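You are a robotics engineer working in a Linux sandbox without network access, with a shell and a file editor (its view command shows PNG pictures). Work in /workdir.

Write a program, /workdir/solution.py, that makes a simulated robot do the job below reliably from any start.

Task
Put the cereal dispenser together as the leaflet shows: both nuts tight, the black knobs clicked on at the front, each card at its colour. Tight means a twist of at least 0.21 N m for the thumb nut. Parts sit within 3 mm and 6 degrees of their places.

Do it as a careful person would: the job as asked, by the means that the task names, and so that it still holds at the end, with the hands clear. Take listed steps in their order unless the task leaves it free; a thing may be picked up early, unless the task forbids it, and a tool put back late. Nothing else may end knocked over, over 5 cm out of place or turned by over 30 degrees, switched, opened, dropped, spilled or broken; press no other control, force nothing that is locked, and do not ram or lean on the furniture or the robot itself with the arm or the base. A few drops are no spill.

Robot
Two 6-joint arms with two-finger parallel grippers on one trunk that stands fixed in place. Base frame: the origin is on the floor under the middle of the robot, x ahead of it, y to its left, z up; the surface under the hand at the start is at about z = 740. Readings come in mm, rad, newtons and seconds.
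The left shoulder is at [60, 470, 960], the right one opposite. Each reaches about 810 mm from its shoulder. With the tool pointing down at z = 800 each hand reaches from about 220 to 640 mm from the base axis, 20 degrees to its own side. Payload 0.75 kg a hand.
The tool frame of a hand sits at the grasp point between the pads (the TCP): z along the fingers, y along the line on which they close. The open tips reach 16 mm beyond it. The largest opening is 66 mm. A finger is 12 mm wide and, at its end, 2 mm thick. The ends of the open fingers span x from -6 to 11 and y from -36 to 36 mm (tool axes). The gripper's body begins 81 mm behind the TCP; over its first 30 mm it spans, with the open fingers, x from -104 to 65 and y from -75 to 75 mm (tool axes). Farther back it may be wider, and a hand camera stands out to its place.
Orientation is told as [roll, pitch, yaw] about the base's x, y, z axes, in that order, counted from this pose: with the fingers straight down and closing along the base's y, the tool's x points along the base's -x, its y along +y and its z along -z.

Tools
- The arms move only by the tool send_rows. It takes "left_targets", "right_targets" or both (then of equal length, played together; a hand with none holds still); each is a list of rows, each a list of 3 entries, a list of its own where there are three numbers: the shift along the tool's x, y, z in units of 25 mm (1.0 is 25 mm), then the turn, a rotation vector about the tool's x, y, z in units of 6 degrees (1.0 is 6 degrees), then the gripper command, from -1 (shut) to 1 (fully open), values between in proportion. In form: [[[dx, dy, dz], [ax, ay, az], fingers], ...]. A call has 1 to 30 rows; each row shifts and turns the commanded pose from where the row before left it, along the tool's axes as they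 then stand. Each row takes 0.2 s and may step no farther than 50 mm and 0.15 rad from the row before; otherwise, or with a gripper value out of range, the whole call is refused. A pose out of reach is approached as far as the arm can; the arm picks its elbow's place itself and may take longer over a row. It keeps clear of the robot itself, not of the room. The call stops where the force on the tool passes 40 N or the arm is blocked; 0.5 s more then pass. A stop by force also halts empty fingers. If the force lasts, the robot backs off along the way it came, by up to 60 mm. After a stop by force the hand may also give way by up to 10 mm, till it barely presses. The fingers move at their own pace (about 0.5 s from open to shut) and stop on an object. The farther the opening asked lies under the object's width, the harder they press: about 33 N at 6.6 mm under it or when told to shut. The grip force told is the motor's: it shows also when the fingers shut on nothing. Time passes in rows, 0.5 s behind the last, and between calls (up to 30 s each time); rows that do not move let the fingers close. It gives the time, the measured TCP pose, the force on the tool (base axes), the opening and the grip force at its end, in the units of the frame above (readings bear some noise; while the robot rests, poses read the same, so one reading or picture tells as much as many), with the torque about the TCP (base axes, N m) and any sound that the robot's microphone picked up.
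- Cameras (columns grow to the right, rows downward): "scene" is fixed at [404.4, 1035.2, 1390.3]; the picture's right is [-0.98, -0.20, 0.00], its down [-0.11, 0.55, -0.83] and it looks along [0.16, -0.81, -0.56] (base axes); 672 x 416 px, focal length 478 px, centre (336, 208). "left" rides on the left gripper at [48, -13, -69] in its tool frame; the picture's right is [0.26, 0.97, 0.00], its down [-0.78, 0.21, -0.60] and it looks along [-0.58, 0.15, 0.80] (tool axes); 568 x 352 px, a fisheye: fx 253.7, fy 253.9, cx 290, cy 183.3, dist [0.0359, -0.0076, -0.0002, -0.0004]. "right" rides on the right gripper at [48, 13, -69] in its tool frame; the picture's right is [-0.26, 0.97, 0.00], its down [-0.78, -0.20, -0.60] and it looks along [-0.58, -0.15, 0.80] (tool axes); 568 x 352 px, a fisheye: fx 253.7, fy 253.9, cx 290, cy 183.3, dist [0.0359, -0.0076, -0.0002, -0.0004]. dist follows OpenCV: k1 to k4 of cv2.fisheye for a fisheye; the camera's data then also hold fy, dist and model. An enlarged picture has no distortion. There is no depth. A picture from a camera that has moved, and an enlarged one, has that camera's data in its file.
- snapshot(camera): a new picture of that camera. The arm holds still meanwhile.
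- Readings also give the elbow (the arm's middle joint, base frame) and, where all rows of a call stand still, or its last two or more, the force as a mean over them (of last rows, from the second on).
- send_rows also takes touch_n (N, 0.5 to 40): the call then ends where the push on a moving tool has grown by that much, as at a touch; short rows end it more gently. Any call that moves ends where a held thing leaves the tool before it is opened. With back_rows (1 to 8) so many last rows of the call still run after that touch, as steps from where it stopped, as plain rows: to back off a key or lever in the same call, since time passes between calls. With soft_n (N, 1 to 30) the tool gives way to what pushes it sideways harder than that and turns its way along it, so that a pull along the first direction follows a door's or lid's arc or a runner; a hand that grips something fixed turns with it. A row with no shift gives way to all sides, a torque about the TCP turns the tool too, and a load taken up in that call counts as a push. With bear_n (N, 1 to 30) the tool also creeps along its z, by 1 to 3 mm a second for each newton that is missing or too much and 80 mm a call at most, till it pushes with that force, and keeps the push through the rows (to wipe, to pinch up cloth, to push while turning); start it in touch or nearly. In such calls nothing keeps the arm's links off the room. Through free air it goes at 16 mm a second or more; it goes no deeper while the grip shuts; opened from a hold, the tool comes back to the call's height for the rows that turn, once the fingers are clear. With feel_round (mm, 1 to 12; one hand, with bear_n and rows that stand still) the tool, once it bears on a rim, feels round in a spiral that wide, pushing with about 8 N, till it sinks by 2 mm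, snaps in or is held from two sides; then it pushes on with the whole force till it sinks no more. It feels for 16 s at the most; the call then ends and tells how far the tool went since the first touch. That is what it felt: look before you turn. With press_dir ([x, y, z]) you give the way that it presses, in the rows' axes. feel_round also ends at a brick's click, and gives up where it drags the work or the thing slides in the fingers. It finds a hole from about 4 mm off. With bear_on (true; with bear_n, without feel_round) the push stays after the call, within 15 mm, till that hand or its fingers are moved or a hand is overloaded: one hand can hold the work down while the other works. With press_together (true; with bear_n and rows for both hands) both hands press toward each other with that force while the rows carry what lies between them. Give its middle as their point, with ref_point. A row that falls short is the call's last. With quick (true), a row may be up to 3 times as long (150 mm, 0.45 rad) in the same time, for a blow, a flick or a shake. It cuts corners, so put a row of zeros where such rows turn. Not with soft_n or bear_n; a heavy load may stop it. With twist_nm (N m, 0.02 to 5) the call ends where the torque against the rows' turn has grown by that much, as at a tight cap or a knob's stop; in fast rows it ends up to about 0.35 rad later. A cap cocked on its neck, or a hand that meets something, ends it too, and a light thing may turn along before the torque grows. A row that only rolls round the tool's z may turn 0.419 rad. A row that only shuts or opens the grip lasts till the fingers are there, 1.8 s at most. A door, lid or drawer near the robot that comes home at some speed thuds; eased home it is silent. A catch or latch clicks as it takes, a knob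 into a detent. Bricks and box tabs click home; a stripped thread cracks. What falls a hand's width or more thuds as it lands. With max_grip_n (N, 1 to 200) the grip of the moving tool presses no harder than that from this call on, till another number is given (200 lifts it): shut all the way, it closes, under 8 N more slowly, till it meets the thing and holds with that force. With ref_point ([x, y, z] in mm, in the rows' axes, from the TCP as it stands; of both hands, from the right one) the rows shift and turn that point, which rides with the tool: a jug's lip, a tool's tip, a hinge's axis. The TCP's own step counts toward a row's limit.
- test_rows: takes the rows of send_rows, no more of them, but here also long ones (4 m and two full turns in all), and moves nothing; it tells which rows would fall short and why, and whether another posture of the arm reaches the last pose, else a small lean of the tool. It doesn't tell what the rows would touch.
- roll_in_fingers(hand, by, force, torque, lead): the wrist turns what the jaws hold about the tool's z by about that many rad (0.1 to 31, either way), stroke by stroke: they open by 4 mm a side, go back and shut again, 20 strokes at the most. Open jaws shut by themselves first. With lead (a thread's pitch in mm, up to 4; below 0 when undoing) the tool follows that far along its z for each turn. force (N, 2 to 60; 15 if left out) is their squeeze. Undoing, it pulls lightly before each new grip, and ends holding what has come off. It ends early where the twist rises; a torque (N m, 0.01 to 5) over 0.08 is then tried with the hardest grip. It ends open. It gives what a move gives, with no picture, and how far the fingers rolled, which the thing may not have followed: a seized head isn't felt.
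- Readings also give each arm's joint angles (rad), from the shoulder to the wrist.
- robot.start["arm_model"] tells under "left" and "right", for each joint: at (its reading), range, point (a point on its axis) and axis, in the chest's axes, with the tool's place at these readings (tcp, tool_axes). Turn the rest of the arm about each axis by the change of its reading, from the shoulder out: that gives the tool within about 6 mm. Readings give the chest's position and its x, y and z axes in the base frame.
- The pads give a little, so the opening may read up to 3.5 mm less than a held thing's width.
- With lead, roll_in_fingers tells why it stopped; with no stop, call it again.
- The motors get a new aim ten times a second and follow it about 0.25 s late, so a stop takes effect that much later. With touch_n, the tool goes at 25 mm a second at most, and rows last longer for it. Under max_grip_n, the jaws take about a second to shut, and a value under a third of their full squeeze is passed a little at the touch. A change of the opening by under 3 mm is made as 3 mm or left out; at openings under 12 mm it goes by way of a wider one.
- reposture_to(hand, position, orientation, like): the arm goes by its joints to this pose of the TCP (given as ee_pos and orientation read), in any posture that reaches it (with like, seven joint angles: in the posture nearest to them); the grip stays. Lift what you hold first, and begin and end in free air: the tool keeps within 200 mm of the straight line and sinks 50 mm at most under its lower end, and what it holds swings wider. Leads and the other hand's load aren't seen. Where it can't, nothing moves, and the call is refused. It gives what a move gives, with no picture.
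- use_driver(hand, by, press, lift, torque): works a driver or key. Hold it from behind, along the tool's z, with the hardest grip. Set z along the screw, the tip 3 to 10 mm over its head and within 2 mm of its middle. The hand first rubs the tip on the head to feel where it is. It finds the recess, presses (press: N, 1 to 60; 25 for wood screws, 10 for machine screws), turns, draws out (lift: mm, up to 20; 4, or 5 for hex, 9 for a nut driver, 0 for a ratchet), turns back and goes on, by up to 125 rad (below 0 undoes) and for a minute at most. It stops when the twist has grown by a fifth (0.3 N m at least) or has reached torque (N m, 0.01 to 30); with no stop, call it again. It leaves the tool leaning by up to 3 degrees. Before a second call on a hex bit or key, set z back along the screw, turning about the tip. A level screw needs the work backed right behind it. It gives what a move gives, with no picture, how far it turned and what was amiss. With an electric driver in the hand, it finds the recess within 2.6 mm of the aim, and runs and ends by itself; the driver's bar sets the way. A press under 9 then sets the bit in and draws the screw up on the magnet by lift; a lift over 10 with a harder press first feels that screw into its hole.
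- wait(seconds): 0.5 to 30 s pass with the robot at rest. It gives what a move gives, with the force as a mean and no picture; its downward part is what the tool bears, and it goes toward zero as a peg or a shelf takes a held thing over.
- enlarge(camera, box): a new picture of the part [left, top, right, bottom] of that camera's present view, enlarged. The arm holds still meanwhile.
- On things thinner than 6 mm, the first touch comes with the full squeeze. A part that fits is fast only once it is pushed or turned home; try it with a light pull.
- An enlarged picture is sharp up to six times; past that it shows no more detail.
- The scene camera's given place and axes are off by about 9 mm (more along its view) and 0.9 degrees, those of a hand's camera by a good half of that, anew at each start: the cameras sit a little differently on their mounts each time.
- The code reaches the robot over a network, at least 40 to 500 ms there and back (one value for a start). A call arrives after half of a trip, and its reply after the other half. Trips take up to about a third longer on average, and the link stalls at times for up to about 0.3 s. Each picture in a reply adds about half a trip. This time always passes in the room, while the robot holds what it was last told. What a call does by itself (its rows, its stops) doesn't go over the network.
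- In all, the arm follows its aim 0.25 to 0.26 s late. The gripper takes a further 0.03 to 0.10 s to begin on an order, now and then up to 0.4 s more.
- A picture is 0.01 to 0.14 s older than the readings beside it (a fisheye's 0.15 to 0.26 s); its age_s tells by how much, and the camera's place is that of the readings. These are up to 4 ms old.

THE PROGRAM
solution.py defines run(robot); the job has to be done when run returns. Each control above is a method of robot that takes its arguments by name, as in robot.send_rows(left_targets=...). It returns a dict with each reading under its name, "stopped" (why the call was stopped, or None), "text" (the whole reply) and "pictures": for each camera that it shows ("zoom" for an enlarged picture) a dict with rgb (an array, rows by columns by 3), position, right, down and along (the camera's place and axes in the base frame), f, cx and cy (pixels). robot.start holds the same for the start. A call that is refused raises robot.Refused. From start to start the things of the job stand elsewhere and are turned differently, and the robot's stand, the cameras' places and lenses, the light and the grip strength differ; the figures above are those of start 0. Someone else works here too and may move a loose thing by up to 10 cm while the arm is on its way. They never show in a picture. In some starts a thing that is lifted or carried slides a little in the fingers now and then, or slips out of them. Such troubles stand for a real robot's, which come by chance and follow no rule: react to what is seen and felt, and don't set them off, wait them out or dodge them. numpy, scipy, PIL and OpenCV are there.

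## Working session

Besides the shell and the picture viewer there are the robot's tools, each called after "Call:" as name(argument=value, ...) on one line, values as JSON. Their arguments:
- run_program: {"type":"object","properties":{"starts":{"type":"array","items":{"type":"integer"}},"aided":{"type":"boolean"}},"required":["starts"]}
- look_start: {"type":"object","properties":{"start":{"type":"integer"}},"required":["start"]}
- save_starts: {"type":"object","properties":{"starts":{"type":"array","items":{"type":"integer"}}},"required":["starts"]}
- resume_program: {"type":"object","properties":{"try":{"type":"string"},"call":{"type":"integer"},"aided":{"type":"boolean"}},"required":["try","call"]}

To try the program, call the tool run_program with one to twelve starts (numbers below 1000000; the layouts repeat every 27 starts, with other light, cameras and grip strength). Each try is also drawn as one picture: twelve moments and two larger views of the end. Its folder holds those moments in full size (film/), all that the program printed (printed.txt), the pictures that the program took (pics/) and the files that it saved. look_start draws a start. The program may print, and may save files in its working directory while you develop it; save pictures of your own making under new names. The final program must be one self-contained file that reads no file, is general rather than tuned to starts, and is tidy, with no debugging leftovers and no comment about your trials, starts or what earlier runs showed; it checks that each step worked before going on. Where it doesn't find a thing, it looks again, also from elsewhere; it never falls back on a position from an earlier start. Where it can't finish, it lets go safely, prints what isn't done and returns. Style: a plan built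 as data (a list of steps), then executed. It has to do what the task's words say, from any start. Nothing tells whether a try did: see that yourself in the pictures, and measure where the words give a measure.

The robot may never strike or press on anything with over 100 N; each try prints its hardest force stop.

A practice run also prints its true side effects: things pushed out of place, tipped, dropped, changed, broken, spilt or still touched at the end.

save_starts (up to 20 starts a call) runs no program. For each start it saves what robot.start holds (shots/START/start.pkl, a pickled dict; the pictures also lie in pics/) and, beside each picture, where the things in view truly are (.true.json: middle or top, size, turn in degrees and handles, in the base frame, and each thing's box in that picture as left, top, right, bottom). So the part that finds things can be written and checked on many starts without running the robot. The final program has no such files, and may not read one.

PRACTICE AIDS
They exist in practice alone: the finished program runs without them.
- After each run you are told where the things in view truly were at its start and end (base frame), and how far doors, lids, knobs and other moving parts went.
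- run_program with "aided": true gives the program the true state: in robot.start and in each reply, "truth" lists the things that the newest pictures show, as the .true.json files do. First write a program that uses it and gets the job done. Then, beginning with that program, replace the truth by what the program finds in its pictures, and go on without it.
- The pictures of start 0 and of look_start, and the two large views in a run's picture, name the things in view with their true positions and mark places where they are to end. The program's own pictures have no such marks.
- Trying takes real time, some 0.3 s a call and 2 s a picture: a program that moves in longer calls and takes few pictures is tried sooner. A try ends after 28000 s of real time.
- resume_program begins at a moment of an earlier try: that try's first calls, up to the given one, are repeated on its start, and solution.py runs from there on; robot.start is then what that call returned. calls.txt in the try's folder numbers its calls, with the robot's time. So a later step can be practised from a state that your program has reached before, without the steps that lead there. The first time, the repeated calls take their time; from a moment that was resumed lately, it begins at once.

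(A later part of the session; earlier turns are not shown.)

```bash
cd /workdir; cat runs/$(ls runs | tail -1)/printed.txt; ls runs/$(ls runs | tail -1)/pics
```

```text
/workdir/runs/004_start0 2 3.13.15 (main, Aug  5 2026, 12:25:43) [GCC 15.3.0] True
wall 0.61 [] 1.0 None [313.1, 166.3, 1046.7] [0.009, 0.007, 0.0] [2.0, -1.6, 1.8] [0.05, 0.02, 0.02] [0.876, 0.129, 0.0, 1.452, 0.0, 1.573, 0.874]
time: 1.0
left_ee_pos: [313.1, 166.3, 1046.7]
left_orientation: [0.009, 0.007, 0.0]
left_ft_force: [2.0, -1.6, 1.8]
left_mean force: [0.61, -1.08, 0.78]
left_torque: [0.05, 0.02, 0.02]
left_gripper_width: 66.0
left_grasp_force: 0.0
left_joint angles: [0.876, 0.129, 0.0, 1.452, 0.0, 1.573, 0.874]
left_elbow: [121.9, 395.0, 1250.0]
right_ee_pos: [285.5, -51.0, 959.3]
right_orientation: [-0.012, 0.005, 0.002]
right_ft_force: [1.7, 4.3, 2.1]
right_mean force: [2.11, 2.95, 1.33]
right_torque: [-0.18, 0.17, -0.02]
right_gripper_width: 66.0
right_grasp_force: 0.0
right_joint angles: [1.077, 0.442, 0.0, 1.286, 0.0, 1.426, 1.075]
right_elbow: [145.9, -310.0, 1206.0]
left joints allow a turn about the tool's z of: [3.84, -2.094]
chest position: [-0.1, 0.1, 959.8]
chest axes: [[1.0, 0.0, 0.0], [0.0, 1.0, 0.0], [0.0, 0.0, 1.0]]
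['stopped', 'text', 'time', 'left_ee_pos', 'left_orientation', 'left_ft_force', 'left_mean force', 'left_torque', 'left_gripper_width', 'left_grasp_force', 'left_joint angles', 'left_elbow', 'right_ee_pos', 'right_orientation', 'right_ft_force', 'right_mean force', 'right_torque', 'right_gripper_width', 'right_grasp_force', 'right_joint angles', 'right_elbow', "left joints allow a turn about the tool's z of", 'chest position', 'chest axes', 'pictures']
wall 0.63 [] 2.0 None [313.1, 166.3, 1046.7] [0.009, 0.007, 0.0] [1.4, -1.5, 0.2] [0.1, 0.06, 0.04] [0.876, 0.129, 0.0, 1.452, 0.0, 1.573, 0.874]
wall 0.59 [] 3.0 None [313.1, 166.3, 1046.7] [0.009, 0.007, 0.0] [1.2, -1.2, 1.7] [0.06, 0.04, 0.05] [0.876, 0.129, 0.0, 1.452, 0.0, 1.573, 0.874]
wall 0.59 [] 4.1 None [313.1, 166.3, 1046.7] [0.009, 0.007, 0.0] [0.2, -1.5, 1.3] [0.07, 0.01, 0.06] [0.876, 0.129, 0.0, 1.452, 0.0, 1.573, 0.874]
wall 1.14 [] 5.9 None [457.1, 313.4, 973.1] [0.003, 0.012, 0.0] [-11.3, 5.4, -2.2] [0.12, 0.28, 0.0] [0.375, 0.264, 0.0, 1.511, 0.002, 1.379, 0.374]
wall 1.03 [] 7.5 None [457.7, 314.0, 972.6] [0.003, 0.012, 0.0] [-11.3, 3.8, -1.9] [0.17, 0.27, 0.0] [0.374, 0.267, 0.0, 1.511, 0.002, 1.379, 0.372]
wall 0.59 [] 8.5 None [457.8, 314.0, 972.6] [0.003, 0.012, 0.0] [-11.9, 3.1, -1.6] [0.19, 0.29, 0.04] [0.374, 0.267, 0.0, 1.511, 0.002, 1.379, 0.372]
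wall 0.62 [] 9.6 None [457.8, 314.0, 972.6] [0.003, 0.012, 0.0] [-11.1, 2.9, -1.4] [0.2, 0.28, 0.01] [0.374, 0.267, 0.0, 1.511, 0.002, 1.379, 0.372]
wall 0.63 [] 10.6 None [457.8, 314.0, 972.6] [0.003, 0.012, 0.0] [-11.9, 3.7, -0.7] [0.2, 0.29, 0.03] [0.374, 0.267, 0.0, 1.511, 0.002, 1.379, 0.372]
[-0.04, 0, 0]
wall 0.51 [] 11.4 None [460.6, 314.2, 972.6] [0.002, 0.01, 0.0] [-10.8, 3.3, -1.9] [0.09, -0.04, 0.02] [0.37, 0.272, 0.0, 1.501, 0.002, 1.379, 0.368]
wall 0.68 [] 12.2 None [462.5, 314.6, 973.3] [0.0, 0.007, 0.0] [-12.1, 3.2, -3.9] [-0.07, -0.29, 0.05] [0.368, 0.276, 0.0, 1.496, 0.002, 1.379, 0.367]
wall 0.50 [] 13.1 None [463.9, 314.2, 973.6] [0.0, 0.005, 0.0] [-13.3, 3.7, -4.4] [-0.08, -0.34, 0.03] [0.367, 0.279, 0.0, 1.489, 0.002, 1.381, 0.367]
wall 0.51 [] 13.9 None [464.3, 315.0, 973.2] [0.0, 0.007, 0.0] [-11.9, 5.1, -3.1] [-0.04, -0.28, 0.04] [0.365, 0.281, 0.0, 1.489, 0.002, 1.381, 0.365]
wall 0.49 [] 14.7 None [465.7, 314.9, 973.8] [0.0, 0.005, 0.0] [-11.6, 3.5, -3.4] [-0.06, -0.36, 0.06] [0.365, 0.283, 0.0, 1.482, 0.002, 1.382, 0.363]
wall 0.53 [] 15.5 None [467.0, 314.8, 973.6] [0.0, 0.005, 0.0] [-12.6, 4.3, -3.3] [-0.05, -0.3, 0.01] [0.363, 0.288, 0.0, 1.477, 0.002, 1.384, 0.363]
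wall 0.49 [] 16.4 None [468.2, 315.8, 973.1] [0.0, 0.005, 0.0] [-12.7, 3.7, -4.0] [-0.07, -0.36, 0.07] [0.36, 0.29, 0.0, 1.473, 0.002, 1.384, 0.36]
wall 0.51 [] 17.2 None [469.4, 316.0, 973.5] [0.0, 0.005, 0.0] [-12.2, 3.5, -3.8] [-0.05, -0.31, 0.01] [0.36, 0.293, 0.0, 1.466, 0.002, 1.388, 0.358]
[0, 0.04, 0]
wall 0.64 [] 18.0 None [469.6, 316.7, 973.5] [0.0, 0.007, 0.0] [-12.3, 4.1, -4.6] [-0.08, -0.34, 0.01] [0.358, 0.295, 0.0, 1.466, 0.002, 1.388, 0.356]
wall 0.53 [] 18.8 None [469.7, 316.8, 973.5] [0.0, 0.007, 0.0] [-12.7, 3.2, -3.7] [-0.05, -0.33, 0.03] [0.358, 0.295, 0.0, 1.466, 0.002, 1.388, 0.356]
wall 0.52 [] 19.7 None [470.3, 318.2, 973.4] [0.0, 0.007, 0.0] [-8.3, 2.8, -2.3] [-0.03, -0.27, 0.0] [0.353, 0.295, 0.0, 1.466, 0.002, 1.388, 0.353]
wall 0.52 [] 20.5 None [470.6, 319.3, 973.1] [0.0, 0.007, 0.0] [-2.8, 0.2, -0.1] [0.02, -0.17, 0.01] [0.351, 0.295, 0.0, 1.466, 0.002, 1.388, 0.349]
wall 0.51 [] 21.3 None [470.8, 320.5, 973.3] [0.0, 0.007, 0.0] [-2.6, 0.7, -0.6] [-0.02, -0.15, 0.02] [0.349, 0.295, 0.0, 1.466, 0.002, 1.388, 0.347]
wall 0.51 [] 22.1 None [470.8, 320.5, 973.3] [0.0, 0.007, 0.0] [-3.7, -0.1, 0.3] [0.02, -0.13, 0.02] [0.349, 0.295, 0.0, 1.466, 0.002, 1.388, 0.346]
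wall 0.53 [] 23.0 None [471.5, 321.9, 973.3] [0.0, 0.007, 0.0] [-2.8, -0.1, 0.9] [0.02, -0.19, 0.01] [0.344, 0.295, 0.0, 1.466, 0.002, 1.388, 0.342]
wall 0.67 [] 23.8 None [471.5, 322.4, 973.2] [0.0, 0.007, 0.0] [1.4, -2.1, 1.5] [0.08, -0.1, 0.01] [0.344, 0.295, 0.0, 1.466, 0.002, 1.388, 0.342]
[0, 0, -0.04]
wall 0.51 [] 24.6 None [471.7, 322.9, 973.2] [0.0, 0.007, 0.0] [-0.1, -0.5, 0.2] [-0.07, -0.31, 0.03] [0.342, 0.295, 0.0, 1.466, 0.002, 1.388, 0.34]
wall 0.50 [] 25.4 None [471.5, 323.5, 973.3] [0.002, 0.009, 0.0] [-2.9, 0.2, -1.4] [-0.08, -0.34, 0.01] [0.34, 0.295, 0.0, 1.466, 0.002, 1.389, 0.339]
wall 0.46 [] 26.3 None [471.0, 323.8, 973.3] [0.002, 0.013, 0.0] [-4.7, 0.7, -3.1] [-0.07, -0.31, 0.02] [0.34, 0.295, 0.0, 1.466, 0.002, 1.393, 0.339]
wall 0.47 [] 27.1 None [470.8, 323.9, 973.3] [0.003, 0.014, 0.0] [-2.4, -0.4, -1.9] [-0.03, -0.33, 0.04] [0.34, 0.295, 0.0, 1.466, 0.002, 1.395, 0.339]
wall 0.51 [] 27.9 None [470.0, 324.1, 973.2] [0.003, 0.017, 0.0] [-7.6, 1.9, -5.0] [-0.01, -0.33, 0.04] [0.34, 0.295, 0.0, 1.466, 0.002, 1.4, 0.339]
wall 0.50 [] 28.8 None [469.5, 324.3, 973.2] [0.005, 0.019, 0.0] [-5.6, 1.6, -4.1] [-0.04, -0.32, 0.02] [0.34, 0.295, 0.0, 1.466, 0.002, 1.401, 0.339]
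wall 0.63 [] 29.6 None [469.8, 324.1, 975.0] [0.005, 0.019, 0.0] [-7.6, 2.5, -5.3] [-0.05, -0.37, 0.01] [0.34, 0.295, 0.0, 1.461, 0.002, 1.407, 0.339]
wall 0.47 [] 30.4 None [469.8, 324.1, 975.1] [0.005, 0.019, 0.0] [-3.4, 0.3, -4.0] [-0.07, -0.34, 0.03] [0.34, 0.295, 0.0, 1.461, 0.002, 1.407, 0.339]
[0.04, 0, 0]
wall 0.51 [] 31.2 None [469.8, 324.2, 975.1] [0.005, 0.019, 0.0] [2.2, -0.9, -1.3] [-0.02, -0.23, 0.04] [0.34, 0.295, 0.0, 1.461, 0.002, 1.407, 0.339]
wall 0.48 [] 32.0 None [469.7, 324.2, 975.1] [0.005, 0.019, 0.0] [8.2, -4.0, 2.1] [0.02, -0.09, 0.02] [0.34, 0.295, 0.0, 1.461, 0.002, 1.407, 0.339]
wall 0.49 [] 32.9 None [469.1, 324.5, 974.0] [0.005, 0.023, 0.0] [11.5, -3.9, 0.8] [0.05, -0.05, 0.04] [0.34, 0.295, 0.0, 1.464, 0.002, 1.407, 0.339]
wall 0.57 [] 33.8 None [468.0, 324.6, 973.0] [0.007, 0.026, 0.0] [12.2, -4.4, 1.7] [0.07, 0.04, 0.01] [0.34, 0.295, 0.0, 1.468, 0.002, 1.407, 0.339]
wall 0.64 [] 34.7 None [467.4, 325.1, 971.8] [0.009, 0.03, 0.0] [13.3, -4.2, 1.9] [0.13, 0.17, -0.07] [0.34, 0.295, 0.0, 1.471, 0.002, 1.407, 0.339]
wall 0.48 [] 35.5 None [466.4, 325.3, 971.2] [0.009, 0.031, 0.0] [14.2, -4.2, 2.1] [0.16, 0.19, -0.03] [0.34, 0.295, 0.0, 1.475, 0.002, 1.407, 0.339]
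wall 0.49 [] 36.3 None [465.2, 324.9, 970.5] [0.011, 0.033, -0.002] [14.9, -5.0, 1.8] [0.18, 0.32, -0.05] [0.342, 0.293, 0.0, 1.478, 0.002, 1.407, 0.34]
wall 0.47 [] 37.1 None [464.0, 325.5, 971.0] [0.011, 0.033, -0.002] [15.0, -4.5, 1.0] [0.16, 0.32, -0.03] [0.342, 0.288, 0.0, 1.484, 0.002, 1.405, 0.34]
[0, -0.04, 0]
wall 0.49 [] 38.0 None [463.6, 325.1, 970.8] [0.011, 0.033, -0.002] [15.1, -4.7, 2.3] [0.16, 0.32, -0.02] [0.344, 0.288, 0.0, 1.485, 0.002, 1.405, 0.34]
wall 0.48 [] 38.8 None [463.7, 324.0, 970.9] [0.011, 0.033, -0.002] [7.9, -1.5, -2.4] [0.11, 0.05, -0.01] [0.346, 0.288, 0.0, 1.485, 0.002, 1.405, 0.344]
wall 0.54 [] 39.7 None [463.2, 323.2, 970.9] [0.011, 0.033, -0.002] [7.5, -2.1, -1.7] [0.07, 0.05, -0.06] [0.347, 0.288, 0.0, 1.485, 0.002, 1.405, 0.346]
wall 0.62 [] 40.5 None [463.0, 322.8, 970.9] [0.011, 0.033, -0.002] [2.6, -0.9, -3.3] [0.07, 0.01, -0.08] [0.349, 0.288, 0.0, 1.485, 0.002, 1.405, 0.347]
wall 0.49 [] 41.4 None [462.6, 321.6, 970.9] [0.011, 0.033, -0.002] [1.5, 0.4, -2.8] [0.12, 0.11, -0.05] [0.353, 0.288, 0.0, 1.485, 0.002, 1.405, 0.349]
wall 0.54 [] 42.3 None [462.1, 320.5, 971.0] [0.011, 0.033, 0.0] [1.7, -0.1, -3.4] [0.07, 0.11, -0.03] [0.354, 0.288, 0.0, 1.485, 0.002, 1.405, 0.353]
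wall 0.49 [] 43.1 None [461.8, 319.7, 970.8] [0.011, 0.033, 0.0] [1.1, 0.7, -3.3] [0.09, 0.12, -0.06] [0.358, 0.288, 0.0, 1.485, 0.002, 1.405, 0.356]
wall 0.48 [] 43.9 None [462.4, 318.5, 972.0] [0.009, 0.03, 0.0] [-1.3, 1.4, -5.3] [-0.02, -0.17, 0.01] [0.36, 0.288, 0.0, 1.482, 0.002, 1.405, 0.358]
[0, 0, 0.04]
wall 0.50 [] 44.8 None [462.2, 317.9, 971.6] [0.009, 0.03, 0.0] [1.0, 0.4, -3.0] [0.07, 0.02, -0.01] [0.361, 0.288, 0.0, 1.482, 0.002, 1.405, 0.36]
wall 0.72 [] 45.6 None [462.2, 317.9, 971.6] [0.009, 0.03, 0.0] [4.1, -1.7, -1.3] [0.13, 0.3, -0.02] [0.361, 0.288, 0.0, 1.482, 0.002, 1.405, 0.36]
wall 0.51 [] 46.4 None [463.2, 316.9, 971.9] [0.007, 0.025, 0.0] [10.5, -3.4, 3.2] [0.16, 0.29, -0.05] [0.361, 0.288, 0.0, 1.482, 0.002, 1.398, 0.36]
wall 0.50 [] 47.2 None [463.6, 316.8, 971.6] [0.005, 0.021, 0.0] [9.6, -3.5, 3.3] [0.17, 0.3, -0.05] [0.361, 0.288, 0.0, 1.484, 0.002, 1.395, 0.36]
wall 0.53 [] 48.0 None [463.6, 316.8, 971.6] [0.005, 0.021, 0.0] [8.8, -1.7, 2.4] [0.19, 0.31, -0.02] [0.361, 0.288, 0.0, 1.484, 0.002, 1.395, 0.36]
wall 0.51 [] 48.9 None [464.0, 316.8, 971.2] [0.005, 0.019, 0.0] [9.5, -1.8, 1.9] [0.17, 0.27, -0.04] [0.361, 0.288, 0.0, 1.484, 0.002, 1.391, 0.36]
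wall 0.49 [] 49.7 None [464.0, 316.9, 970.2] [0.005, 0.019, 0.0] [9.6, -3.0, 3.2] [0.19, 0.27, -0.03] [0.361, 0.288, 0.0, 1.487, 0.002, 1.388, 0.36]
wall 0.50 [] 50.5 None [463.8, 316.9, 969.3] [0.005, 0.019, 0.0] [8.8, -3.2, 2.9] [0.2, 0.28, -0.03] [0.361, 0.288, 0.0, 1.491, 0.002, 1.384, 0.36]
0.7608153820037842 taken ['stopped', 'text', 'taken', 'pictures']
0.6071395874023438 2.61 times; it has an f, cx and cy of its own {'position': array([ 417.3,  303.8, 1039.9]), 'right': array([-0.2549,  0.9669,  0.01  ]), 'down': array([0.7873, 0.2016, 0.5826]), 'along': array([ 0.5613,  0.1563, -0.8127]), 'f': 662.1, 'cx': 252.6, 'cy': 308.8, 'age_s': 0.21, 'rgb': (568, 568, 3)}
0.6682031154632568 0.52 times; it has an f, cx and cy of its own {'position': array([ 417.3,  303.8, 1039.9]), 'right': array([-0.2549,  0.9669,  0.01  ]), 'down': array([0.7873, 0.2016, 0.5826]), 'along': array([ 0.5613,  0.1563, -0.8127]), 'f': 132.4, 'cx': 283.8, 'cy': 283.8, 'age_s': 0.2, 'rgb': (568, 568, 3)}
0.5628490447998047 1.35 times; it has an f, cx and cy of its own {'position': array([ 417.3,  303.8, 1039.9]), 'right': array([-0.2549,  0.9669,  0.01  ]), 'down': array([0.7873, 0.2016, 0.5826]), 'along': array([ 0.5613,  0.1563, -0.8127]), 'f': 343.7, 'cx': 736.9, 'cy': 736.9, 'age_s': 0.203, 'rgb': (568, 568, 3)}
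0.19068193435668945 {'stopped': None, 'text': 'left hand would fall short: row 1 (row 1: the arm is stretched; short by 358.0 mm and 0.0 rad; no clear posture reaches the last pose from here)', 'left hand would fall short': 'row 1 (row 1: the arm is stretched; short by 358.0 mm and 0.0 rad; no clear posture reaches the last pose from here)', 'pictures': {}}
wall 3.97 [] 58.0 None [463.2, 317.3, 967.1] [0.007, 0.019, -0.004] [3.2, -0.4, 0.3] [0.12, 0.1, -0.08] [0.361, 0.288, 0.0, 1.497, 0.0, 1.377, 0.358]
wall 10.95 [] 78.6 None [463.2, 317.3, 967.1] [0.007, 0.019, -0.002] [5.2, -1.6, -0.3] [0.1, 0.12, -0.01] [0.361, 0.288, 0.0, 1.497, 0.0, 1.377, 0.36]
000_left.json
000_left.png
000_right.json
000_right.png
000_scene.json
000_scene.png
067_left.json
067_left.png
068_zoom.json
068_zoom.png
069_zoom.json
069_zoom.png
070_zoom.json
070_zoom.png
```

```bash
mkdir -p /workdir/dev; cd /workdir; cat > dev/base.py <<'EOF'
import math, time, pickle
import numpy as np
from scipy.spatial.transform import Rotation
DOWN=np.diag([-1.,1.,-1.])
def rx(a): c,s=math.cos(a),math.sin(a); return np.array([[1,0,0],[0,c,-s],[0,s,c]])
def ry(a): c,s=math.cos(a),math.sin(a); return np.array([[c,0,s],[0,1,0],[-s,0,c]])
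def rz(a): c,s=math.cos(a),math.sin(a); return np.array([[c,-s,0],[s,c,0],[0,0,1]])
def pose(p=(0,0,0),R=None):
    T=np.eye(4); T[:3,3]=p
    if R is not None: T[:3,:3]=R
    return T
def inv(T): return pose(-T[:3,:3].T@T[:3,3],T[:3,:3].T)
def rotvec(R): return Rotation.from_matrix(R).as_rotvec()
def rot(v): return Rotation.from_rotvec(v).as_matrix()
def wrap(a): return (a+math.pi)%(2*math.pi)-math.pi
UP=math.hypot(300,60); BEND=math.atan2(60,300); FORE=300.; HAND=199.7
LO=np.array([-3.05,-1.81,0.25,-3.05,-1.83,-3.05]); HI=np.array([3.05,1.22,3.1,3.05,2.19,3.05])
SGN={'left':-1,'right':1}
def shoulder(side): return np.array([60.,-470.*SGN[side],960.])
def fk(side,q):
    s=SGN[side]; R=rz(s*q[0])
    e=shoulder(side)+R@ry(q[1])@[60,0,300]
    R=R@ry(q[1]+q[2]); w=e+R[:,2]*FORE
    R=R@rz(s*q[3])@ry(q[4])@rz(s*q[5])
    return pose(w+R[:,2]*HAND,R)
def ik(side,T):
    s=SGN[side]; w=T[:3,3]-T[:3,2]*HAND-shoulder(side)
    r=math.hypot(w[0],w[1]); d=math.hypot(r,w[2])
    c=(d*d-UP*UP-FORE*FORE)/(2*UP*FORE)
    if abs(c)>1: return None
    b=math.acos(c); a=math.atan2(r,w[2])-math.atan2(FORE*math.sin(b),UP+FORE*c)
    q1=math.atan2(w[1],w[0]); q2=a-BEND; q3=b+BEND
    M=(rz(q1)@ry(q2+q3)).T@T[:3,:3]
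    q5=math.acos(max(-1,min(1,M[2,2]))); q4=math.atan2(M[1,2],M[0,2]); q6=math.atan2(M[2,1],-M[2,0])
    q=np.array([s*q1,q2,q3,s*q4,q5,s*q6])
    return q if np.all(q>=LO) and np.all(q<=HI) else None
def tool(p,yaw=0,pitch=0,roll=0):
    """pitch>0 leans the fingers forward (away from the camera side)."""
    return pose(p,rz(yaw)@ry(-pitch)@rx(roll)@DOWN)
class Arm:
    def __init__(s,robot,side):
        s.robot=robot; s.side=side; s.take(robot.start); s.cmd=s.T.copy(); s.grip=s.width/33-1
    def take(s,r):
        k=s.side; s.r=r
        a=r[k+'_orientation']; s.T=pose(r[k+'_ee_pos'],rz(a[2])@ry(a[1])@rx(a[0])@DOWN)
        s.q=np.delete(np.array(r[k+'_joint angles']),2); s.width=r[k+'_gripper_width']; s.force=np.array(r[k+'_ft_force']); s.torque=np.array(r[k+'_torque'])
    def send(s,poses,grip=None,**kw):
        if grip is not None: s.grip=grip
        for i in range(0,len(poses),30):
            rows=[]; c=s.cmd
            for T in poses[i:i+30]:
                D=inv(c)@T; rows.append([list(D[:3,3]/25),list(np.degrees(rotvec(D[:3,:3]))/6),float(s.grip)]); c=T
            r=s.robot.send_rows(**{s.side+'_targets':rows},**kw); s.take(r); s.cmd=c
            if r['stopped']:
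                print('STOP',r['stopped']); s.cmd=s.T.copy(); break
        return r
    def line(s,T,step=40,**kw):
        D=inv(s.cmd)@T; v=rotvec(D[:3,:3]); n=max(1,math.ceil(np.linalg.norm(D[:3,3])/step),math.ceil(np.linalg.norm(v)/(0.14*step/45)))
        return s.send([s.cmd@pose(D[:3,3]*k/n,rot(v*k/n)) for k in range(1,n+1)],**kw)
    def joint(s,T,**kw):
        q0=ik(s.side,s.cmd); q1=ik(s.side,T)
        if q0 is None: q0=s.q
        assert q1 is not None,'unreachable'
        n=1
        while True:
            P=[fk(s.side,q0+(q1-q0)*k/n) for k in range(1,n+1)]
            ok=all(np.linalg.norm(a[:3,3]-b[:3,3])<45 and np.linalg.norm(rotvec(a[:3,:3].T@b[:3,:3]))<0.14 for a,b in zip([s.cmd]+P,P))
            if ok or n>200: break
            n+=1
        return s.send(P,**kw)
CAM={'left':pose([48,-13,-69],np.array([[0.26,0.97,0],[-.78,.21,-.6],[-.58,.15,.8]]).T),'right':pose([48,13,-69],np.array([[-0.26,0.97,0],[-.78,-.2,-.6],[-.58,-.15,.8]]).T)}
def campose(p):
    R=np.array([p['right'],p['down'],p['along']]).T; U,_,V=np.linalg.svd(R); return pose(p['position'],U@V)
def project(p,X,C=None):
    C=campose(p) if C is None else C
    Y=(np.atleast_2d(X)-C[:3,3])@C[:3,:3]
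    if 'dist' in p:
        r=np.hypot(Y[:,0],Y[:,1])+1e-9; th=np.arctan2(r,Y[:,2]); k=p['dist']; t2=th*th
        d=th*(1+t2*(k[0]+t2*(k[1]+t2*(k[2]+t2*k[3]))))/r
        return np.c_[p['f']*d*Y[:,0]+p['cx'],p['fy']*d*Y[:,1]+p['cy']]
    return np.c_[p['f']*Y[:,0]/Y[:,2]+p['cx'],p['f']*Y[:,1]/Y[:,2]+p['cy']]
EOF
cat > solution.py <<'EOF'
import sys; sys.path.insert(0,'/workdir/dev')
from base import *
def run(robot):
    A={k:Arm(robot,k) for k in('left','right')}
    log=[]
    def shot(a,X=None,half=60,tag=''):
        r=robot.snapshot(camera=a.side); p=r['pictures'][a.side]
        log.append(dict(tag=tag,side=a.side,q=a.q,T=a.T,cmd=a.cmd,pic=p,truth=r.get('truth')))
        print(tag,np.round(a.T[:3,3]-fk(a.side,a.q)[:3,3],1),np.round(a.q-ik(a.side,a.cmd),3))
        if X is not None:
            u=project(p,X)[0]; h=half*253/np.linalg.norm(X-p['position'])
            box=[max(0,u[0]-h),max(0,u[1]-h),min(568,u[0]+h),min(352,u[1]+h)]
            z=robot.enlarge(camera=a.side,box=[int(b) for b in box])['pictures']['zoom']
            log.append(dict(tag=tag,side=a.side,q=a.q,T=a.T,cmd=a.cmd,pic=z))
    T=robot.start['truth']
    L,R=A['left'],A['right']
    R.joint(tool([300,-470,1050]))
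    def view(a,t,half,d=170,yaws=(0,),pitches=(0,)):
        X=np.array(t['centre']); v=X-shoulder(a.side); az=math.atan2(v[1],v[0])
        for y in yaws:
          for pit in pitches:
            Tt=tool([0,0,0],az+y,pit)
            Tt[:3,3]=X-Tt[:3,:3]@(np.array([48,13*SGN[a.side],-69])+np.array([-.36,-.09*SGN[a.side],.93])*(d+69))
            if ik(a.side,Tt) is None: print('skip',t['name'],y,pit); continue
            a.joint(Tt); shot(a,X,half,t['name'])
    for t in T:
        if t['centre'][1]>200 or t['name'] in('crumb pan','bridge board'):
            view(L,t,max(t['size'])*0.62+16,yaws=(-1.2,0,1.2) if t['name'] in('cereal chute','cereal hopper','paddle wheel') else (0,),pitches=(-.2,.5))
    st=[t for t in T if t['name']=='cereal stand'][0]
    view(L,st,170,d=260,yaws=(-.6,0,.6),pitches=(0.3,.6))
    L.joint(tool([300,470,1050]))
    for t in T:
        if t['name']=='name card': view(R,t,70,yaws=(-1.2,0),pitches=(-.2,.5))
    pickle.dump(log,open('log.pkl','wb'))
EOF
```

```text
(no output)
```

Call:
run_program(starts=[2,12,25,16], aided=true)

```text
start 2: the program ran to its end; ended at 48 s after 53 calls; force stops 0; side effects: none; picture: runs/005_start2/film.png
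truly, at the start (base frame, mm): cereal stand middle [473.0, -111.0, 806.0], turned -91.0 degrees; crumb pan middle [266.0, -140.0, 749.0], turned -97.0 degrees; bridge board middle [361.0, -120.0, 746.0], turned -90.0 degrees; cereal chute middle [625.0, -101.0, 782.0], turned 92.0 degrees; paddle wheel middle [311.0, 129.0, 760.0], turned -91.0 degrees; cereal hopper middle [503.0, 147.0, 789.0], turned -31.0 degrees; hopper lid middle [394.0, 380.0, 756.0], turned 67.0 degrees; cereal chute middle [483.0, -318.0, 782.0], turned 59.0 degrees; paddle wheel middle [317.0, -355.0, 760.0], turned -98.0 degrees; cereal hopper middle [620.0, -346.0, 789.0], turned 38.0 degrees; hopper lid middle [545.0, -496.0, 756.0], turned -167.0 degrees; name card middle [312.0, -493.0, 766.0], turned -94.0 degrees; name card middle [360.0, -497.0, 766.0], turned -94.0 degrees; thumb nut middle [258.0, 38.0, 747.0], turned -87.0 degrees; wheel knob middle [398.0, 135.0, 751.0], turned -6.0 degrees; thumb nut middle [287.0, -279.0, 747.0], turned 13.0 degrees
truly, at the end (base frame, mm): cereal stand middle [473.0, -111.0, 806.0], turned -91.0 degrees; crumb pan middle [266.0, -140.0, 749.0], turned -97.0 degrees; bridge board middle [361.0, -120.0, 746.0], turned -90.0 degrees; cereal chute middle [625.0, -101.0, 782.0], turned 92.0 degrees; paddle wheel middle [311.0, 129.0, 760.0], turned -91.0 degrees; cereal hopper middle [503.0, 147.0, 789.0], turned -31.0 degrees; hopper lid middle [394.0, 380.0, 756.0], turned 67.0 degrees; cereal chute middle [483.0, -318.0, 782.0], turned 59.0 degrees; paddle wheel middle [317.0, -355.0, 760.0], turned -98.0 degrees; cereal hopper middle [620.0, -346.0, 789.0], turned 38.0 degrees; hopper lid middle [545.0, -496.0, 756.0], turned -167.0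 degrees; name card middle [312.0, -493.0, 766.0], turned -94.0 degrees; name card middle [360.0, -497.0, 766.0], turned -94.0 degrees; thumb nut middle [258.0, 38.0, 747.0], turned -87.0 degrees; wheel knob middle [398.0, 135.0, 751.0], turned -6.0 degrees; thumb nut middle [287.0, -279.0, 747.0], turned 13.0 degrees
skip crumb pan 0 -0.2
crumb pan [-0.   0.1  0.8] [-0.    -0.009 -0.007 -0.016  0.012  0.02 ]
skip bridge board 0 -0.2
bridge board [0.2 0.3 0.2] [ 0.003 -0.012  0.005 -0.004  0.001 -0.   ]
hopper lid [-0.4 -0.2  0.3] [ 0.005  0.026 -0.008  0.014 -0.007 -0.009]
hopper lid [-0.3  0.3 -0.1] [-0.009  0.023 -0.011  0.057  0.    -0.052]
cereal stand [-0.4  0.   0.7] [-0.007  0.031 -0.076  0.004  0.038  0.014]
cereal stand [-0.5  0.  -0.3] [ 0.002  0.045 -0.031 -0.007  0.016  0.008]
cereal stand [-0.9 -0.1 -0.7] [-0.008 -0.017  0.01   0.012 -0.006 -0.012]
cereal stand [0.1 0.3 0.6] [-0.003  0.036 -0.017  0.008  0.012 -0.009]
skip cereal stand 0.6 0.3
cereal stand [-0.5  0.4 -0.1] [-0.003 -0.014  0.014  0.002 -0.009 -0.001]
name card [-1.   0.3  0. ] [-0.002 -0.005 -0.012  0.008  0.008 -0.016]
name card [-0.3 -0.5  0.3] [-0.013 -0.015 -0.012  0.009  0.003 -0.014]
name card [-0.4 -0.1 -0. ] [ 0.     0.022  0.009  0.006 -0.006 -0.004]
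name card [-0.3  0.1 -0.4] [-0.031  0.108 -0.089  0.036  0.055 -0.047]
name card [-0.6 -0.1 -0.1] [ 0.011  0.063 -0.067 -0.014  0.067  0.02 ]
name card [-0.7 -0.3 -0.3] [-0.044  0.028 -0.067  0.061  0.048 -0.103]
name card [-0.3 -0.1 -0.4] [ 0.005  0.074 -0.071 -0.003  0.075  0.009]
name card [-0.6  0.2 -0.6] [-0.001  0.08  -0.093  0.016  0.096 -0.01 ]

start 12: the program ran to its end; ended at 86 s after 98 calls; force stops 0; side effects: none; picture: runs/005_start12/film.png
truly, at the start (base frame, mm): cereal stand middle [478.0, -21.0, 806.0], turned -88.0 degrees; crumb pan middle [281.0, -30.0, 749.0], turned -87.0 degrees; bridge board middle [361.0, -20.0, 746.0], turned -90.0 degrees; cereal chute middle [434.0, 191.0, 782.0], turned -86.0 degrees; paddle wheel middle [301.0, 215.0, 760.0], turned -75.0 degrees; cereal hopper middle [555.0, 230.0, 789.0], turned -115.0 degrees; hopper lid middle [313.0, 354.0, 756.0], turned 156.0 degrees; cereal chute middle [622.0, -3.0, 782.0], turned -59.0 degrees; paddle wheel middle [310.0, -257.0, 760.0], turned -110.0 degrees; cereal hopper middle [664.0, -247.0, 789.0], turned 153.0 degrees; hopper lid middle [627.0, -460.0, 756.0], turned 151.0 degrees; name card middle [344.0, -432.0, 766.0], turned -63.0 degrees; name card middle [387.0, -410.0, 766.0], turned -63.0 degrees; thumb nut middle [276.0, 109.0, 747.0], turned -110.0 degrees; wheel knob middle [440.0, 278.0, 751.0], turned -76.0 degrees; thumb nut middle [266.0, -338.0, 747.0], turned -15.0 degrees
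truly, at the end (base frame, mm): cereal stand middle [478.0, -21.0, 806.0], turned -88.0 degrees; crumb pan middle [281.0, -30.0, 749.0], turned -87.0 degrees; bridge board middle [361.0, -20.0, 746.0], turned -90.0 degrees; cereal chute middle [434.0, 191.0, 782.0], turned -86.0 degrees; paddle wheel middle [301.0, 215.0, 760.0], turned -75.0 degrees; cereal hopper middle [555.0, 230.0, 789.0], turned -115.0 degrees; hopper lid middle [313.0, 354.0, 756.0], turned 156.0 degrees; cereal chute middle [622.0, -3.0, 782.0], turned -59.0 degrees; paddle wheel middle [310.0, -257.0, 760.0], turned -110.0 degrees; cereal hopper middle [664.0, -247.0, 789.0], turned 153.0 degrees; hopper lid middle [627.0, -460.0, 756.0], turned 151.0 degrees; name card middle [344.0, -432.0, 766.0], turned -63.0 degrees; name card middle [387.0, -410.0, 766.0], turned -63.0 degrees; thumb nut middle [276.0, 109.0, 747.0], turned -110.0 degrees; wheel knob middle [440.0, 278.0, 751.0], turned -76.0 degrees; thumb nut middle [266.0, -338.0, 747.0], turned -15.0 degrees
crumb pan [-0.4 -0.1 -0.1] [ 0.002 -0.018  0.01  -0.003 -0.     0.013]
crumb pan [-0.6  0.4 -0.2] [-0.003  0.028 -0.026  0.003  0.022 -0.008]
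skip bridge board 0 -0.2
bridge board [ 0.  -0.   0.2] [ 0.011 -0.02   0.009 -0.012  0.005  0.017]
paddle wheel [-0.  -0.1  0.1] [-0.     0.016  0.004  0.01  -0.     0.003]
paddle wheel [-0.6 -0.4  0.3] [ 0.006 -0.016 -0.005  0.006  0.011 -0.004]
paddle wheel [0.1 0.5 0. ] [-0.01  -0.021  0.016  0.011 -0.009 -0.016]
paddle wheel [-0.   0.5 -0.2] [-0.005  0.006 -0.015  0.026  0.017 -0.022]
paddle wheel [0.1 0.4 0.3] [ 0.003 -0.015  0.013  0.007 -0.013 -0.012]
paddle wheel [0.2 0.4 0.2] [-0.011 -0.008 -0.012  0.006  0.003 -0.003]
cereal hopper [-0.4  0.2  0.5] [ 0.006 -0.011  0.019  0.007 -0.011  0.014]
cereal hopper [-0.5  0.1 -0.1] [ 0.003  0.041 -0.012  0.003  0.009  0.002]
skip cereal hopper 0 -0.2
cereal hopper [-0.2  0.3  0.3] [-0.01   0.023 -0.009  0.043  0.011 -0.044]
cereal hopper [-0.4  0.   0.6] [-0.    -0.002  0.     0.009 -0.    -0.006]
cereal hopper [0.3 0.5 0.2] [-0.005  0.037 -0.021  0.023  0.009 -0.017]
hopper lid [-0.2  0.3 -0.1] [-0.001  0.015 -0.012  0.01   0.01  -0.004]
hopper lid [-0.4 -0.1 -0.6] [-0.015  0.031 -0.031  0.037  0.022 -0.032]
wheel knob [-0.3  0.1  0.5] [-0.008  0.018 -0.026  0.008  0.024 -0.016]
wheel knob [-0.9  0.2 -0.6] [-0.009  0.026 -0.038  0.05   0.047 -0.049]
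cereal stand [-0.1  0.3 -0.3] [-0.015  0.026 -0.041  0.008  0.031  0.001]
cereal stand [-0.5  0.1 -0.1] [-0.001  0.058 -0.052 -0.015  0.04   0.023]
cereal stand [-0.6  0.2  0.6] [-0.02   0.011 -0.01   0.026  0.009 -0.026]
cereal stand [-0.6  0.1  0.1] [-0.02   0.037 -0.029  0.041  0.033 -0.043]
cereal stand [-0.2  0.1  0.2] [-0.019  0.018 -0.03   0.025  0.019 -0.03 ]
cereal stand [0.2 0.6 0.1] [-0.019  0.045 -0.041  0.042  0.02  -0.045]
name card [-0.5 -0.1 -0.3] [ 0.002 -0.013 -0.01   0.007  0.005 -0.012]
name card [-0.2 -0.4 -0.1] [-0.002 -0.015 -0.009  0.008  0.007 -0.003]
name card [-0.1 -0.1 -0.4] [ 0.004  0.015  0.01   0.001 -0.006  0.003]
name card [-0.4 -0.4 -0.3] [-0.005  0.005 -0.002  0.016 -0.006 -0.016]
name card [-0.7 -0.5 -0.3] [ 0.002 -0.012  0.007  0.006 -0.009 -0.012]
name card [-0.2 -0.9  0.2] [-0.007 -0.011 -0.01   0.009  0.006 -0.007]
name card [-0.  -0.4  0.1] [ 0.003 -0.     0.005  0.004 -0.006  0.004]
name card [-0.3 -0.2 -0.1] [ 0.001  0.016 -0.01   0.011 -0.002 -0.003]

start 25: the program ran to its end; ended at 126 s after 113 calls; force stops 0; side effects: none; picture: runs/005_start25/film.png
truly, at the start (base frame, mm): cereal stand middle [476.0, -27.0, 806.0], turned -92.0 degrees; crumb pan middle [274.0, -30.0, 749.0], turned -92.0 degrees; bridge board middle [355.0, -7.0, 746.0], turned -89.0 degrees; cereal chute middle [285.0, 343.0, 782.0], turned -27.0 degrees; paddle wheel middle [343.0, 236.0, 760.0], turned -84.0 degrees; cereal hopper middle [545.0, 289.0, 789.0], turned -7.0 degrees; hopper lid middle [514.0, 459.0, 756.0], turned 169.0 degrees; cereal chute middle [356.0, -324.0, 782.0], turned -89.0 degrees; paddle wheel middle [420.0, -224.0, 760.0], turned -105.0 degrees; cereal hopper middle [651.0, -184.0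, 789.0], turned 121.0 degrees; hopper lid middle [586.0, -399.0, 756.0], turned -137.0 degrees; name card middle [273.0, -410.0, 766.0], turned -93.0 degrees; name card middle [321.0, -413.0, 766.0], turned -93.0 degrees; thumb nut middle [283.0, 122.0, 747.0], turned -111.0 degrees; wheel knob middle [522.0, 180.0, 751.0], turned -54.0 degrees; thumb nut middle [255.0, -161.0, 747.0], turned -88.0 degrees
truly, at the end (base frame, mm): cereal stand middle [476.0, -27.0, 806.0], turned -92.0 degrees; crumb pan middle [274.0, -30.0, 749.0], turned -92.0 degrees; bridge board middle [355.0, -7.0, 746.0], turned -89.0 degrees; cereal chute middle [285.0, 343.0, 782.0], turned -27.0 degrees; paddle wheel middle [343.0, 236.0, 760.0], turned -84.0 degrees; cereal hopper middle [545.0, 289.0, 789.0], turned -7.0 degrees; hopper lid middle [514.0, 459.0, 756.0], turned 169.0 degrees; cereal chute middle [356.0, -324.0, 782.0], turned -89.0 degrees; paddle wheel middle [420.0, -224.0, 760.0], turned -105.0 degrees; cereal hopper middle [651.0, -184.0, 789.0], turned 121.0 degrees; hopper lid middle [586.0, -399.0, 756.0], turned -137.0 degrees; name card middle [273.0, -410.0, 766.0], turned -93.0 degrees; name card middle [321.0, -413.0, 766.0], turned -93.0 degrees; thumb nut middle [283.0, 122.0, 747.0], turned -111.0 degrees; wheel knob middle [522.0, 180.0, 751.0], turned -54.0 degrees; thumb nut middle [255.0, -161.0, 747.0], turned -88.0 degrees
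.007 -0.014  0.001  0.011]
cereal chute [-0.3  0.6 -0.3] [-0.003  0.015 -0.007  0.009 -0.01  -0.002]
cereal chute [-0.3 -0.2  0.2] [ 0.001 -0.01  -0.002  0.007  0.012 -0.01 ]
cereal chute [0.4 0.3 0.1] [-0.005  0.01   0.014  0.015 -0.011 -0.011]
cereal chute [-0.2  0.  -0.3] [ 0.005  0.044 -0.024 -0.    -0.004  0.009]
cereal chute [-0.2  0.2  0.4] [-0.    -0.002 -0.002  0.004  0.008 -0.009]
cereal chute [-0.1  0.6  0.1] [-0.021 -0.005 -0.023  0.017  0.01  -0.028]
paddle wheel [0.  0.5 0.2] [ 0.003  0.003 -0.013  0.004  0.011  0.002]
paddle wheel [-0.8  0.1  0.3] [ 0.012 -0.001 -0.02  -0.012  0.019  0.019]
paddle wheel [0.  0.1 0.2] [-0.005  0.002 -0.007  0.01   0.009 -0.015]
paddle wheel [-0.2  0.3 -0.3] [-0.001  0.023 -0.03   0.022  0.033 -0.017]
paddle wheel [-0.5  0.2 -0.1] [ 0.001  0.001 -0.005  0.001  0.005 -0.01 ]
paddle wheel [0.2 0.5 0.5] [-0.011  0.    -0.024  0.019  0.016 -0.026]
cereal hopper [-0.3  0.6 -0. ] [ 0.004  0.019 -0.03   0.003  0.021  0.003]
cereal hopper [-0.5 -0.3  0.8] [ 0.008  0.051 -0.023 -0.008  0.014  0.015]
cereal hopper [-0.1  0.4  0.6] [-0.001  0.026 -0.04   0.009  0.025 -0.006]
cereal hopper [0.1 0.4 0.4] [ 0.002  0.036 -0.03   0.011  0.036 -0.006]
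cereal hopper [-0.4 -0.1  0.5] [ 0.005  0.023 -0.035  0.003  0.022 -0.003]
cereal hopper [-0.4  0.6 -0.5] [-0.009  0.051 -0.038  0.027  0.02  -0.028]
hopper lid [-0.3  0.   0.3] [ 0.005  0.047 -0.014  0.007  0.014  0.006]
hopper lid [-0.2  0.2 -0.2] [ 0.007  0.026 -0.029  0.023  0.041 -0.011]
cereal stand [-0.2  0.4  1.1] [-0.003  0.008 -0.003  0.001  0.005  0.005]
cereal stand [-0.1  0.3  0.2] [ 0.004  0.044 -0.026 -0.012  0.022  0.013]
cereal stand [0.1 0.2 0.7] [-0.007  0.009 -0.016  0.012  0.015 -0.013]
cereal stand [-0.3  0.5 -0.1] [-0.004  0.036 -0.031  0.013  0.03  -0.014]
cereal stand [0.5 0.5 0.2] [-0.006  0.023 -0.048  0.012  0.034 -0.022]
cereal stand [-0.1  0.6 -0.5] [-0.011  0.05  -0.049  0.03   0.027 -0.039]
name card [-0.4 -0.3 -0.4] [-0.004 -0.015 -0.008  0.008  0.007 -0.011]
name card [-0.4 -0.3 -0.3] [-0.008 -0.021 -0.01   0.005  0.007 -0.002]
name card [-0.3 -0.1  0.1] [ 0.003  0.007  0.011  0.005 -0.003 -0.003]
name card [ 0.1 -0.1 -0.3] [-0.1    0.236 -0.157  0.069  0.049 -0.121]
name card [-0.6 -0.2 -0.4] [ 0.043  0.097 -0.114 -0.054  0.132  0.083]
name card [-0.6 -0.2  0.2] [-0.058  0.062 -0.107  0.085  0.11  -0.153]
name card [-0.2  0.4  0. ] [ 0.029  0.127 -0.118 -0.025  0.143  0.049]
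name card [ 0.   0.4 -0.2] [ 0.062  0.136 -0.152 -0.044  0.179  0.08 ]

start 16: the program ran to its end; ended at 93 s after 110 calls; force stops 0; side effects: none; picture: runs/005_start16/film.png
truly, at the start (base frame, mm): cereal stand middle [485.0, 80.0, 806.0], turned -90.0 degrees; crumb pan middle [261.0, 73.0, 749.0], turned -91.0 degrees; bridge board middle [352.0, 75.0, 746.0], turned -94.0 degrees; cereal chute middle [640.0, 101.0, 782.0], turned -136.0 degrees; paddle wheel middle [371.0, 263.0, 760.0], turned -90.0 degrees; cereal hopper middle [540.0, 312.0, 789.0], turned -97.0 degrees; hopper lid middle [487.0, 446.0, 756.0], turned -67.0 degrees; cereal chute middle [640.0, -13.0, 782.0], turned -125.0 degrees; paddle wheel middle [343.0, -134.0, 760.0], turned -92.0 degrees; cereal hopper middle [615.0, -169.0, 789.0], turned 125.0 degrees; hopper lid middle [569.0, -355.0, 756.0], turned -114.0 degrees; name card middle [320.0, -331.0, 766.0], turned -91.0 degrees; name card middle [368.0, -332.0, 766.0], turned -91.0 degrees; thumb nut middle [256.0, 260.0, 747.0], turned -112.0 degrees; wheel knob middle [360.0, 346.0, 751.0], turned 160.0 degrees; thumb nut middle [250.0, -124.0, 747.0], turned -97.0 degrees
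truly, at the end (base frame, mm): cereal stand middle [485.0, 80.0, 806.0], turned -90.0 degrees; crumb pan middle [261.0, 73.0, 749.0], turned -91.0 degrees; bridge board middle [352.0, 75.0, 746.0], turned -94.0 degrees; cereal chute middle [640.0, 101.0, 782.0], turned -136.0 degrees; paddle wheel middle [371.0, 263.0, 760.0], turned -90.0 degrees; cereal hopper middle [540.0, 312.0, 789.0], turned -97.0 degrees; hopper lid middle [487.0, 446.0, 756.0], turned -67.0 degrees; cereal chute middle [640.0, -13.0, 782.0], turned -125.0 degrees; paddle wheel middle [343.0, -134.0, 760.0], turned -92.0 degrees; cereal hopper middle [615.0, -169.0, 789.0], turned 125.0 degrees; hopper lid middle [569.0, -355.0, 756.0], turned -114.0 degrees; name card middle [320.0, -331.0, 766.0], turned -91.0 degrees; name card middle [368.0, -332.0, 766.0], turned -91.0 degrees; thumb nut middle [256.0, 260.0, 747.0], turned -112.0 degrees; wheel knob middle [360.0, 346.0, 751.0], turned 160.0 degrees; thumb nut middle [250.0, -124.0, 747.0], turned -97.0 degrees
022  0.017  0.016]
bridge board [0.1 0.5 0.2] [ 0.003 -0.015  0.021 -0.006 -0.016  0.005]
bridge board [-0.4  0.3  0.2] [-0.001  0.025 -0.019 -0.022  0.018  0.02 ]
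paddle wheel [-0.5 -0.2 -0.1] [-0.001 -0.01   0.009  0.004 -0.008  0.002]
paddle wheel [-0.7 -0.2  0.1] [ 0.01  -0.003 -0.015  0.004  0.006  0.003]
paddle wheel [-0.2  0.5  0. ] [-0.002 -0.014  0.012  0.005 -0.009 -0.01 ]
paddle wheel [ 0.  -0.   0.2] [-0.017  0.022 -0.018  0.047  0.008 -0.061]
paddle wheel [-0.9  0.2 -0.5] [ 0.001 -0.013  0.008 -0.002 -0.004 -0.005]
paddle wheel [-0.1  0.2  0.4] [-0.008 -0.011 -0.009  0.005  0.005 -0.003]
cereal hopper [-0.6 -0.1 -0.5] [ 0.003  0.    -0.005  0.001  0.002  0.002]
cereal hopper [-0.8 -0.1  0.2] [ 0.006  0.036 -0.015 -0.004  0.007  0.008]
cereal hopper [ 0.   0.1 -0.1] [-0.006 -0.003 -0.002  0.013  0.004 -0.007]
cereal hopper [-0.7 -0.1 -0.3] [-0.004  0.023 -0.023  0.015  0.022 -0.014]
cereal hopper [-0.3  0.4  0.1] [-0.001 -0.01   0.015  0.006 -0.01  -0.012]
cereal hopper [-0.2  0.5  0.3] [-0.005  0.034 -0.02   0.016  0.007 -0.01 ]
hopper lid [-0.3  0.3  0.6] [ 0.002  0.03  -0.007  0.003 -0.008  0.003]
hopper lid [-0.4 -0.1 -0. ] [-0.008  0.023 -0.014  0.052  0.006 -0.051]
thumb nut [-0.2  0.3 -0.2] [-0.005 -0.015  0.008 -0.006 -0.004  0.002]
thumb nut [-0.1  0.3 -0.3] [ 0.014  0.018 -0.023 -0.028  0.016  0.04 ]
wheel knob [-0.4  0.2  0.1] [ 0.005 -0.008  0.015  0.    -0.016  0.001]
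wheel knob [-0.2  0.2  0.1] [-0.005  0.026 -0.021  0.019  0.004 -0.021]
cereal stand [-0.9 -0.2 -0.6] [-0.003 -0.005  0.006 -0.009 -0.004  0.009]
cereal stand [-0.4  0.4 -0.5] [ 0.01   0.032 -0.025 -0.016  0.008  0.016]
cereal stand [-0.2  0.4 -0. ] [-0.004  0.009  0.002  0.004  0.001 -0.008]
cereal stand [-0.5  0.1 -0.6] [-0.004  0.03  -0.024  0.     0.014 -0.003]
cereal stand [-0.1  0.6  0.2] [-0.002 -0.     0.001  0.001 -0.    -0.007]
cereal stand [-0.2  0.3 -0.1] [-0.006  0.039 -0.023  0.008  0.013 -0.009]
name card [-0.2 -0.4 -0.1] [-0.004 -0.017 -0.01   0.007  0.011 -0.01 ]
name card [-0.2 -0.3 -0.3] [-0.01  -0.014 -0.017  0.006  0.014 -0.015]
name card [-0.4 -0.4 -0.1] [ 0.005  0.013  0.011 -0.    -0.007  0.   ]
name card [-0.5 -0.2 -0.6] [ 0.002  0.005 -0.003  0.002 -0.01  -0.001]
name card [-0.4  0.1 -0.1] [ 0.003 -0.014  0.01   0.004 -0.002 -0.01 ]
name card [-0.1 -0.3 -0. ] [-0.008 -0.015 -0.01   0.009  0.007 -0.006]
name card [-0.5 -0.4 -0.3] [ 0.006 -0.006  0.006  0.004 -0.003  0.002]
name card [-0.4 -0.1 -0.6] [-0.015  0.014 -0.019  0.027  0.009 -0.037]
```

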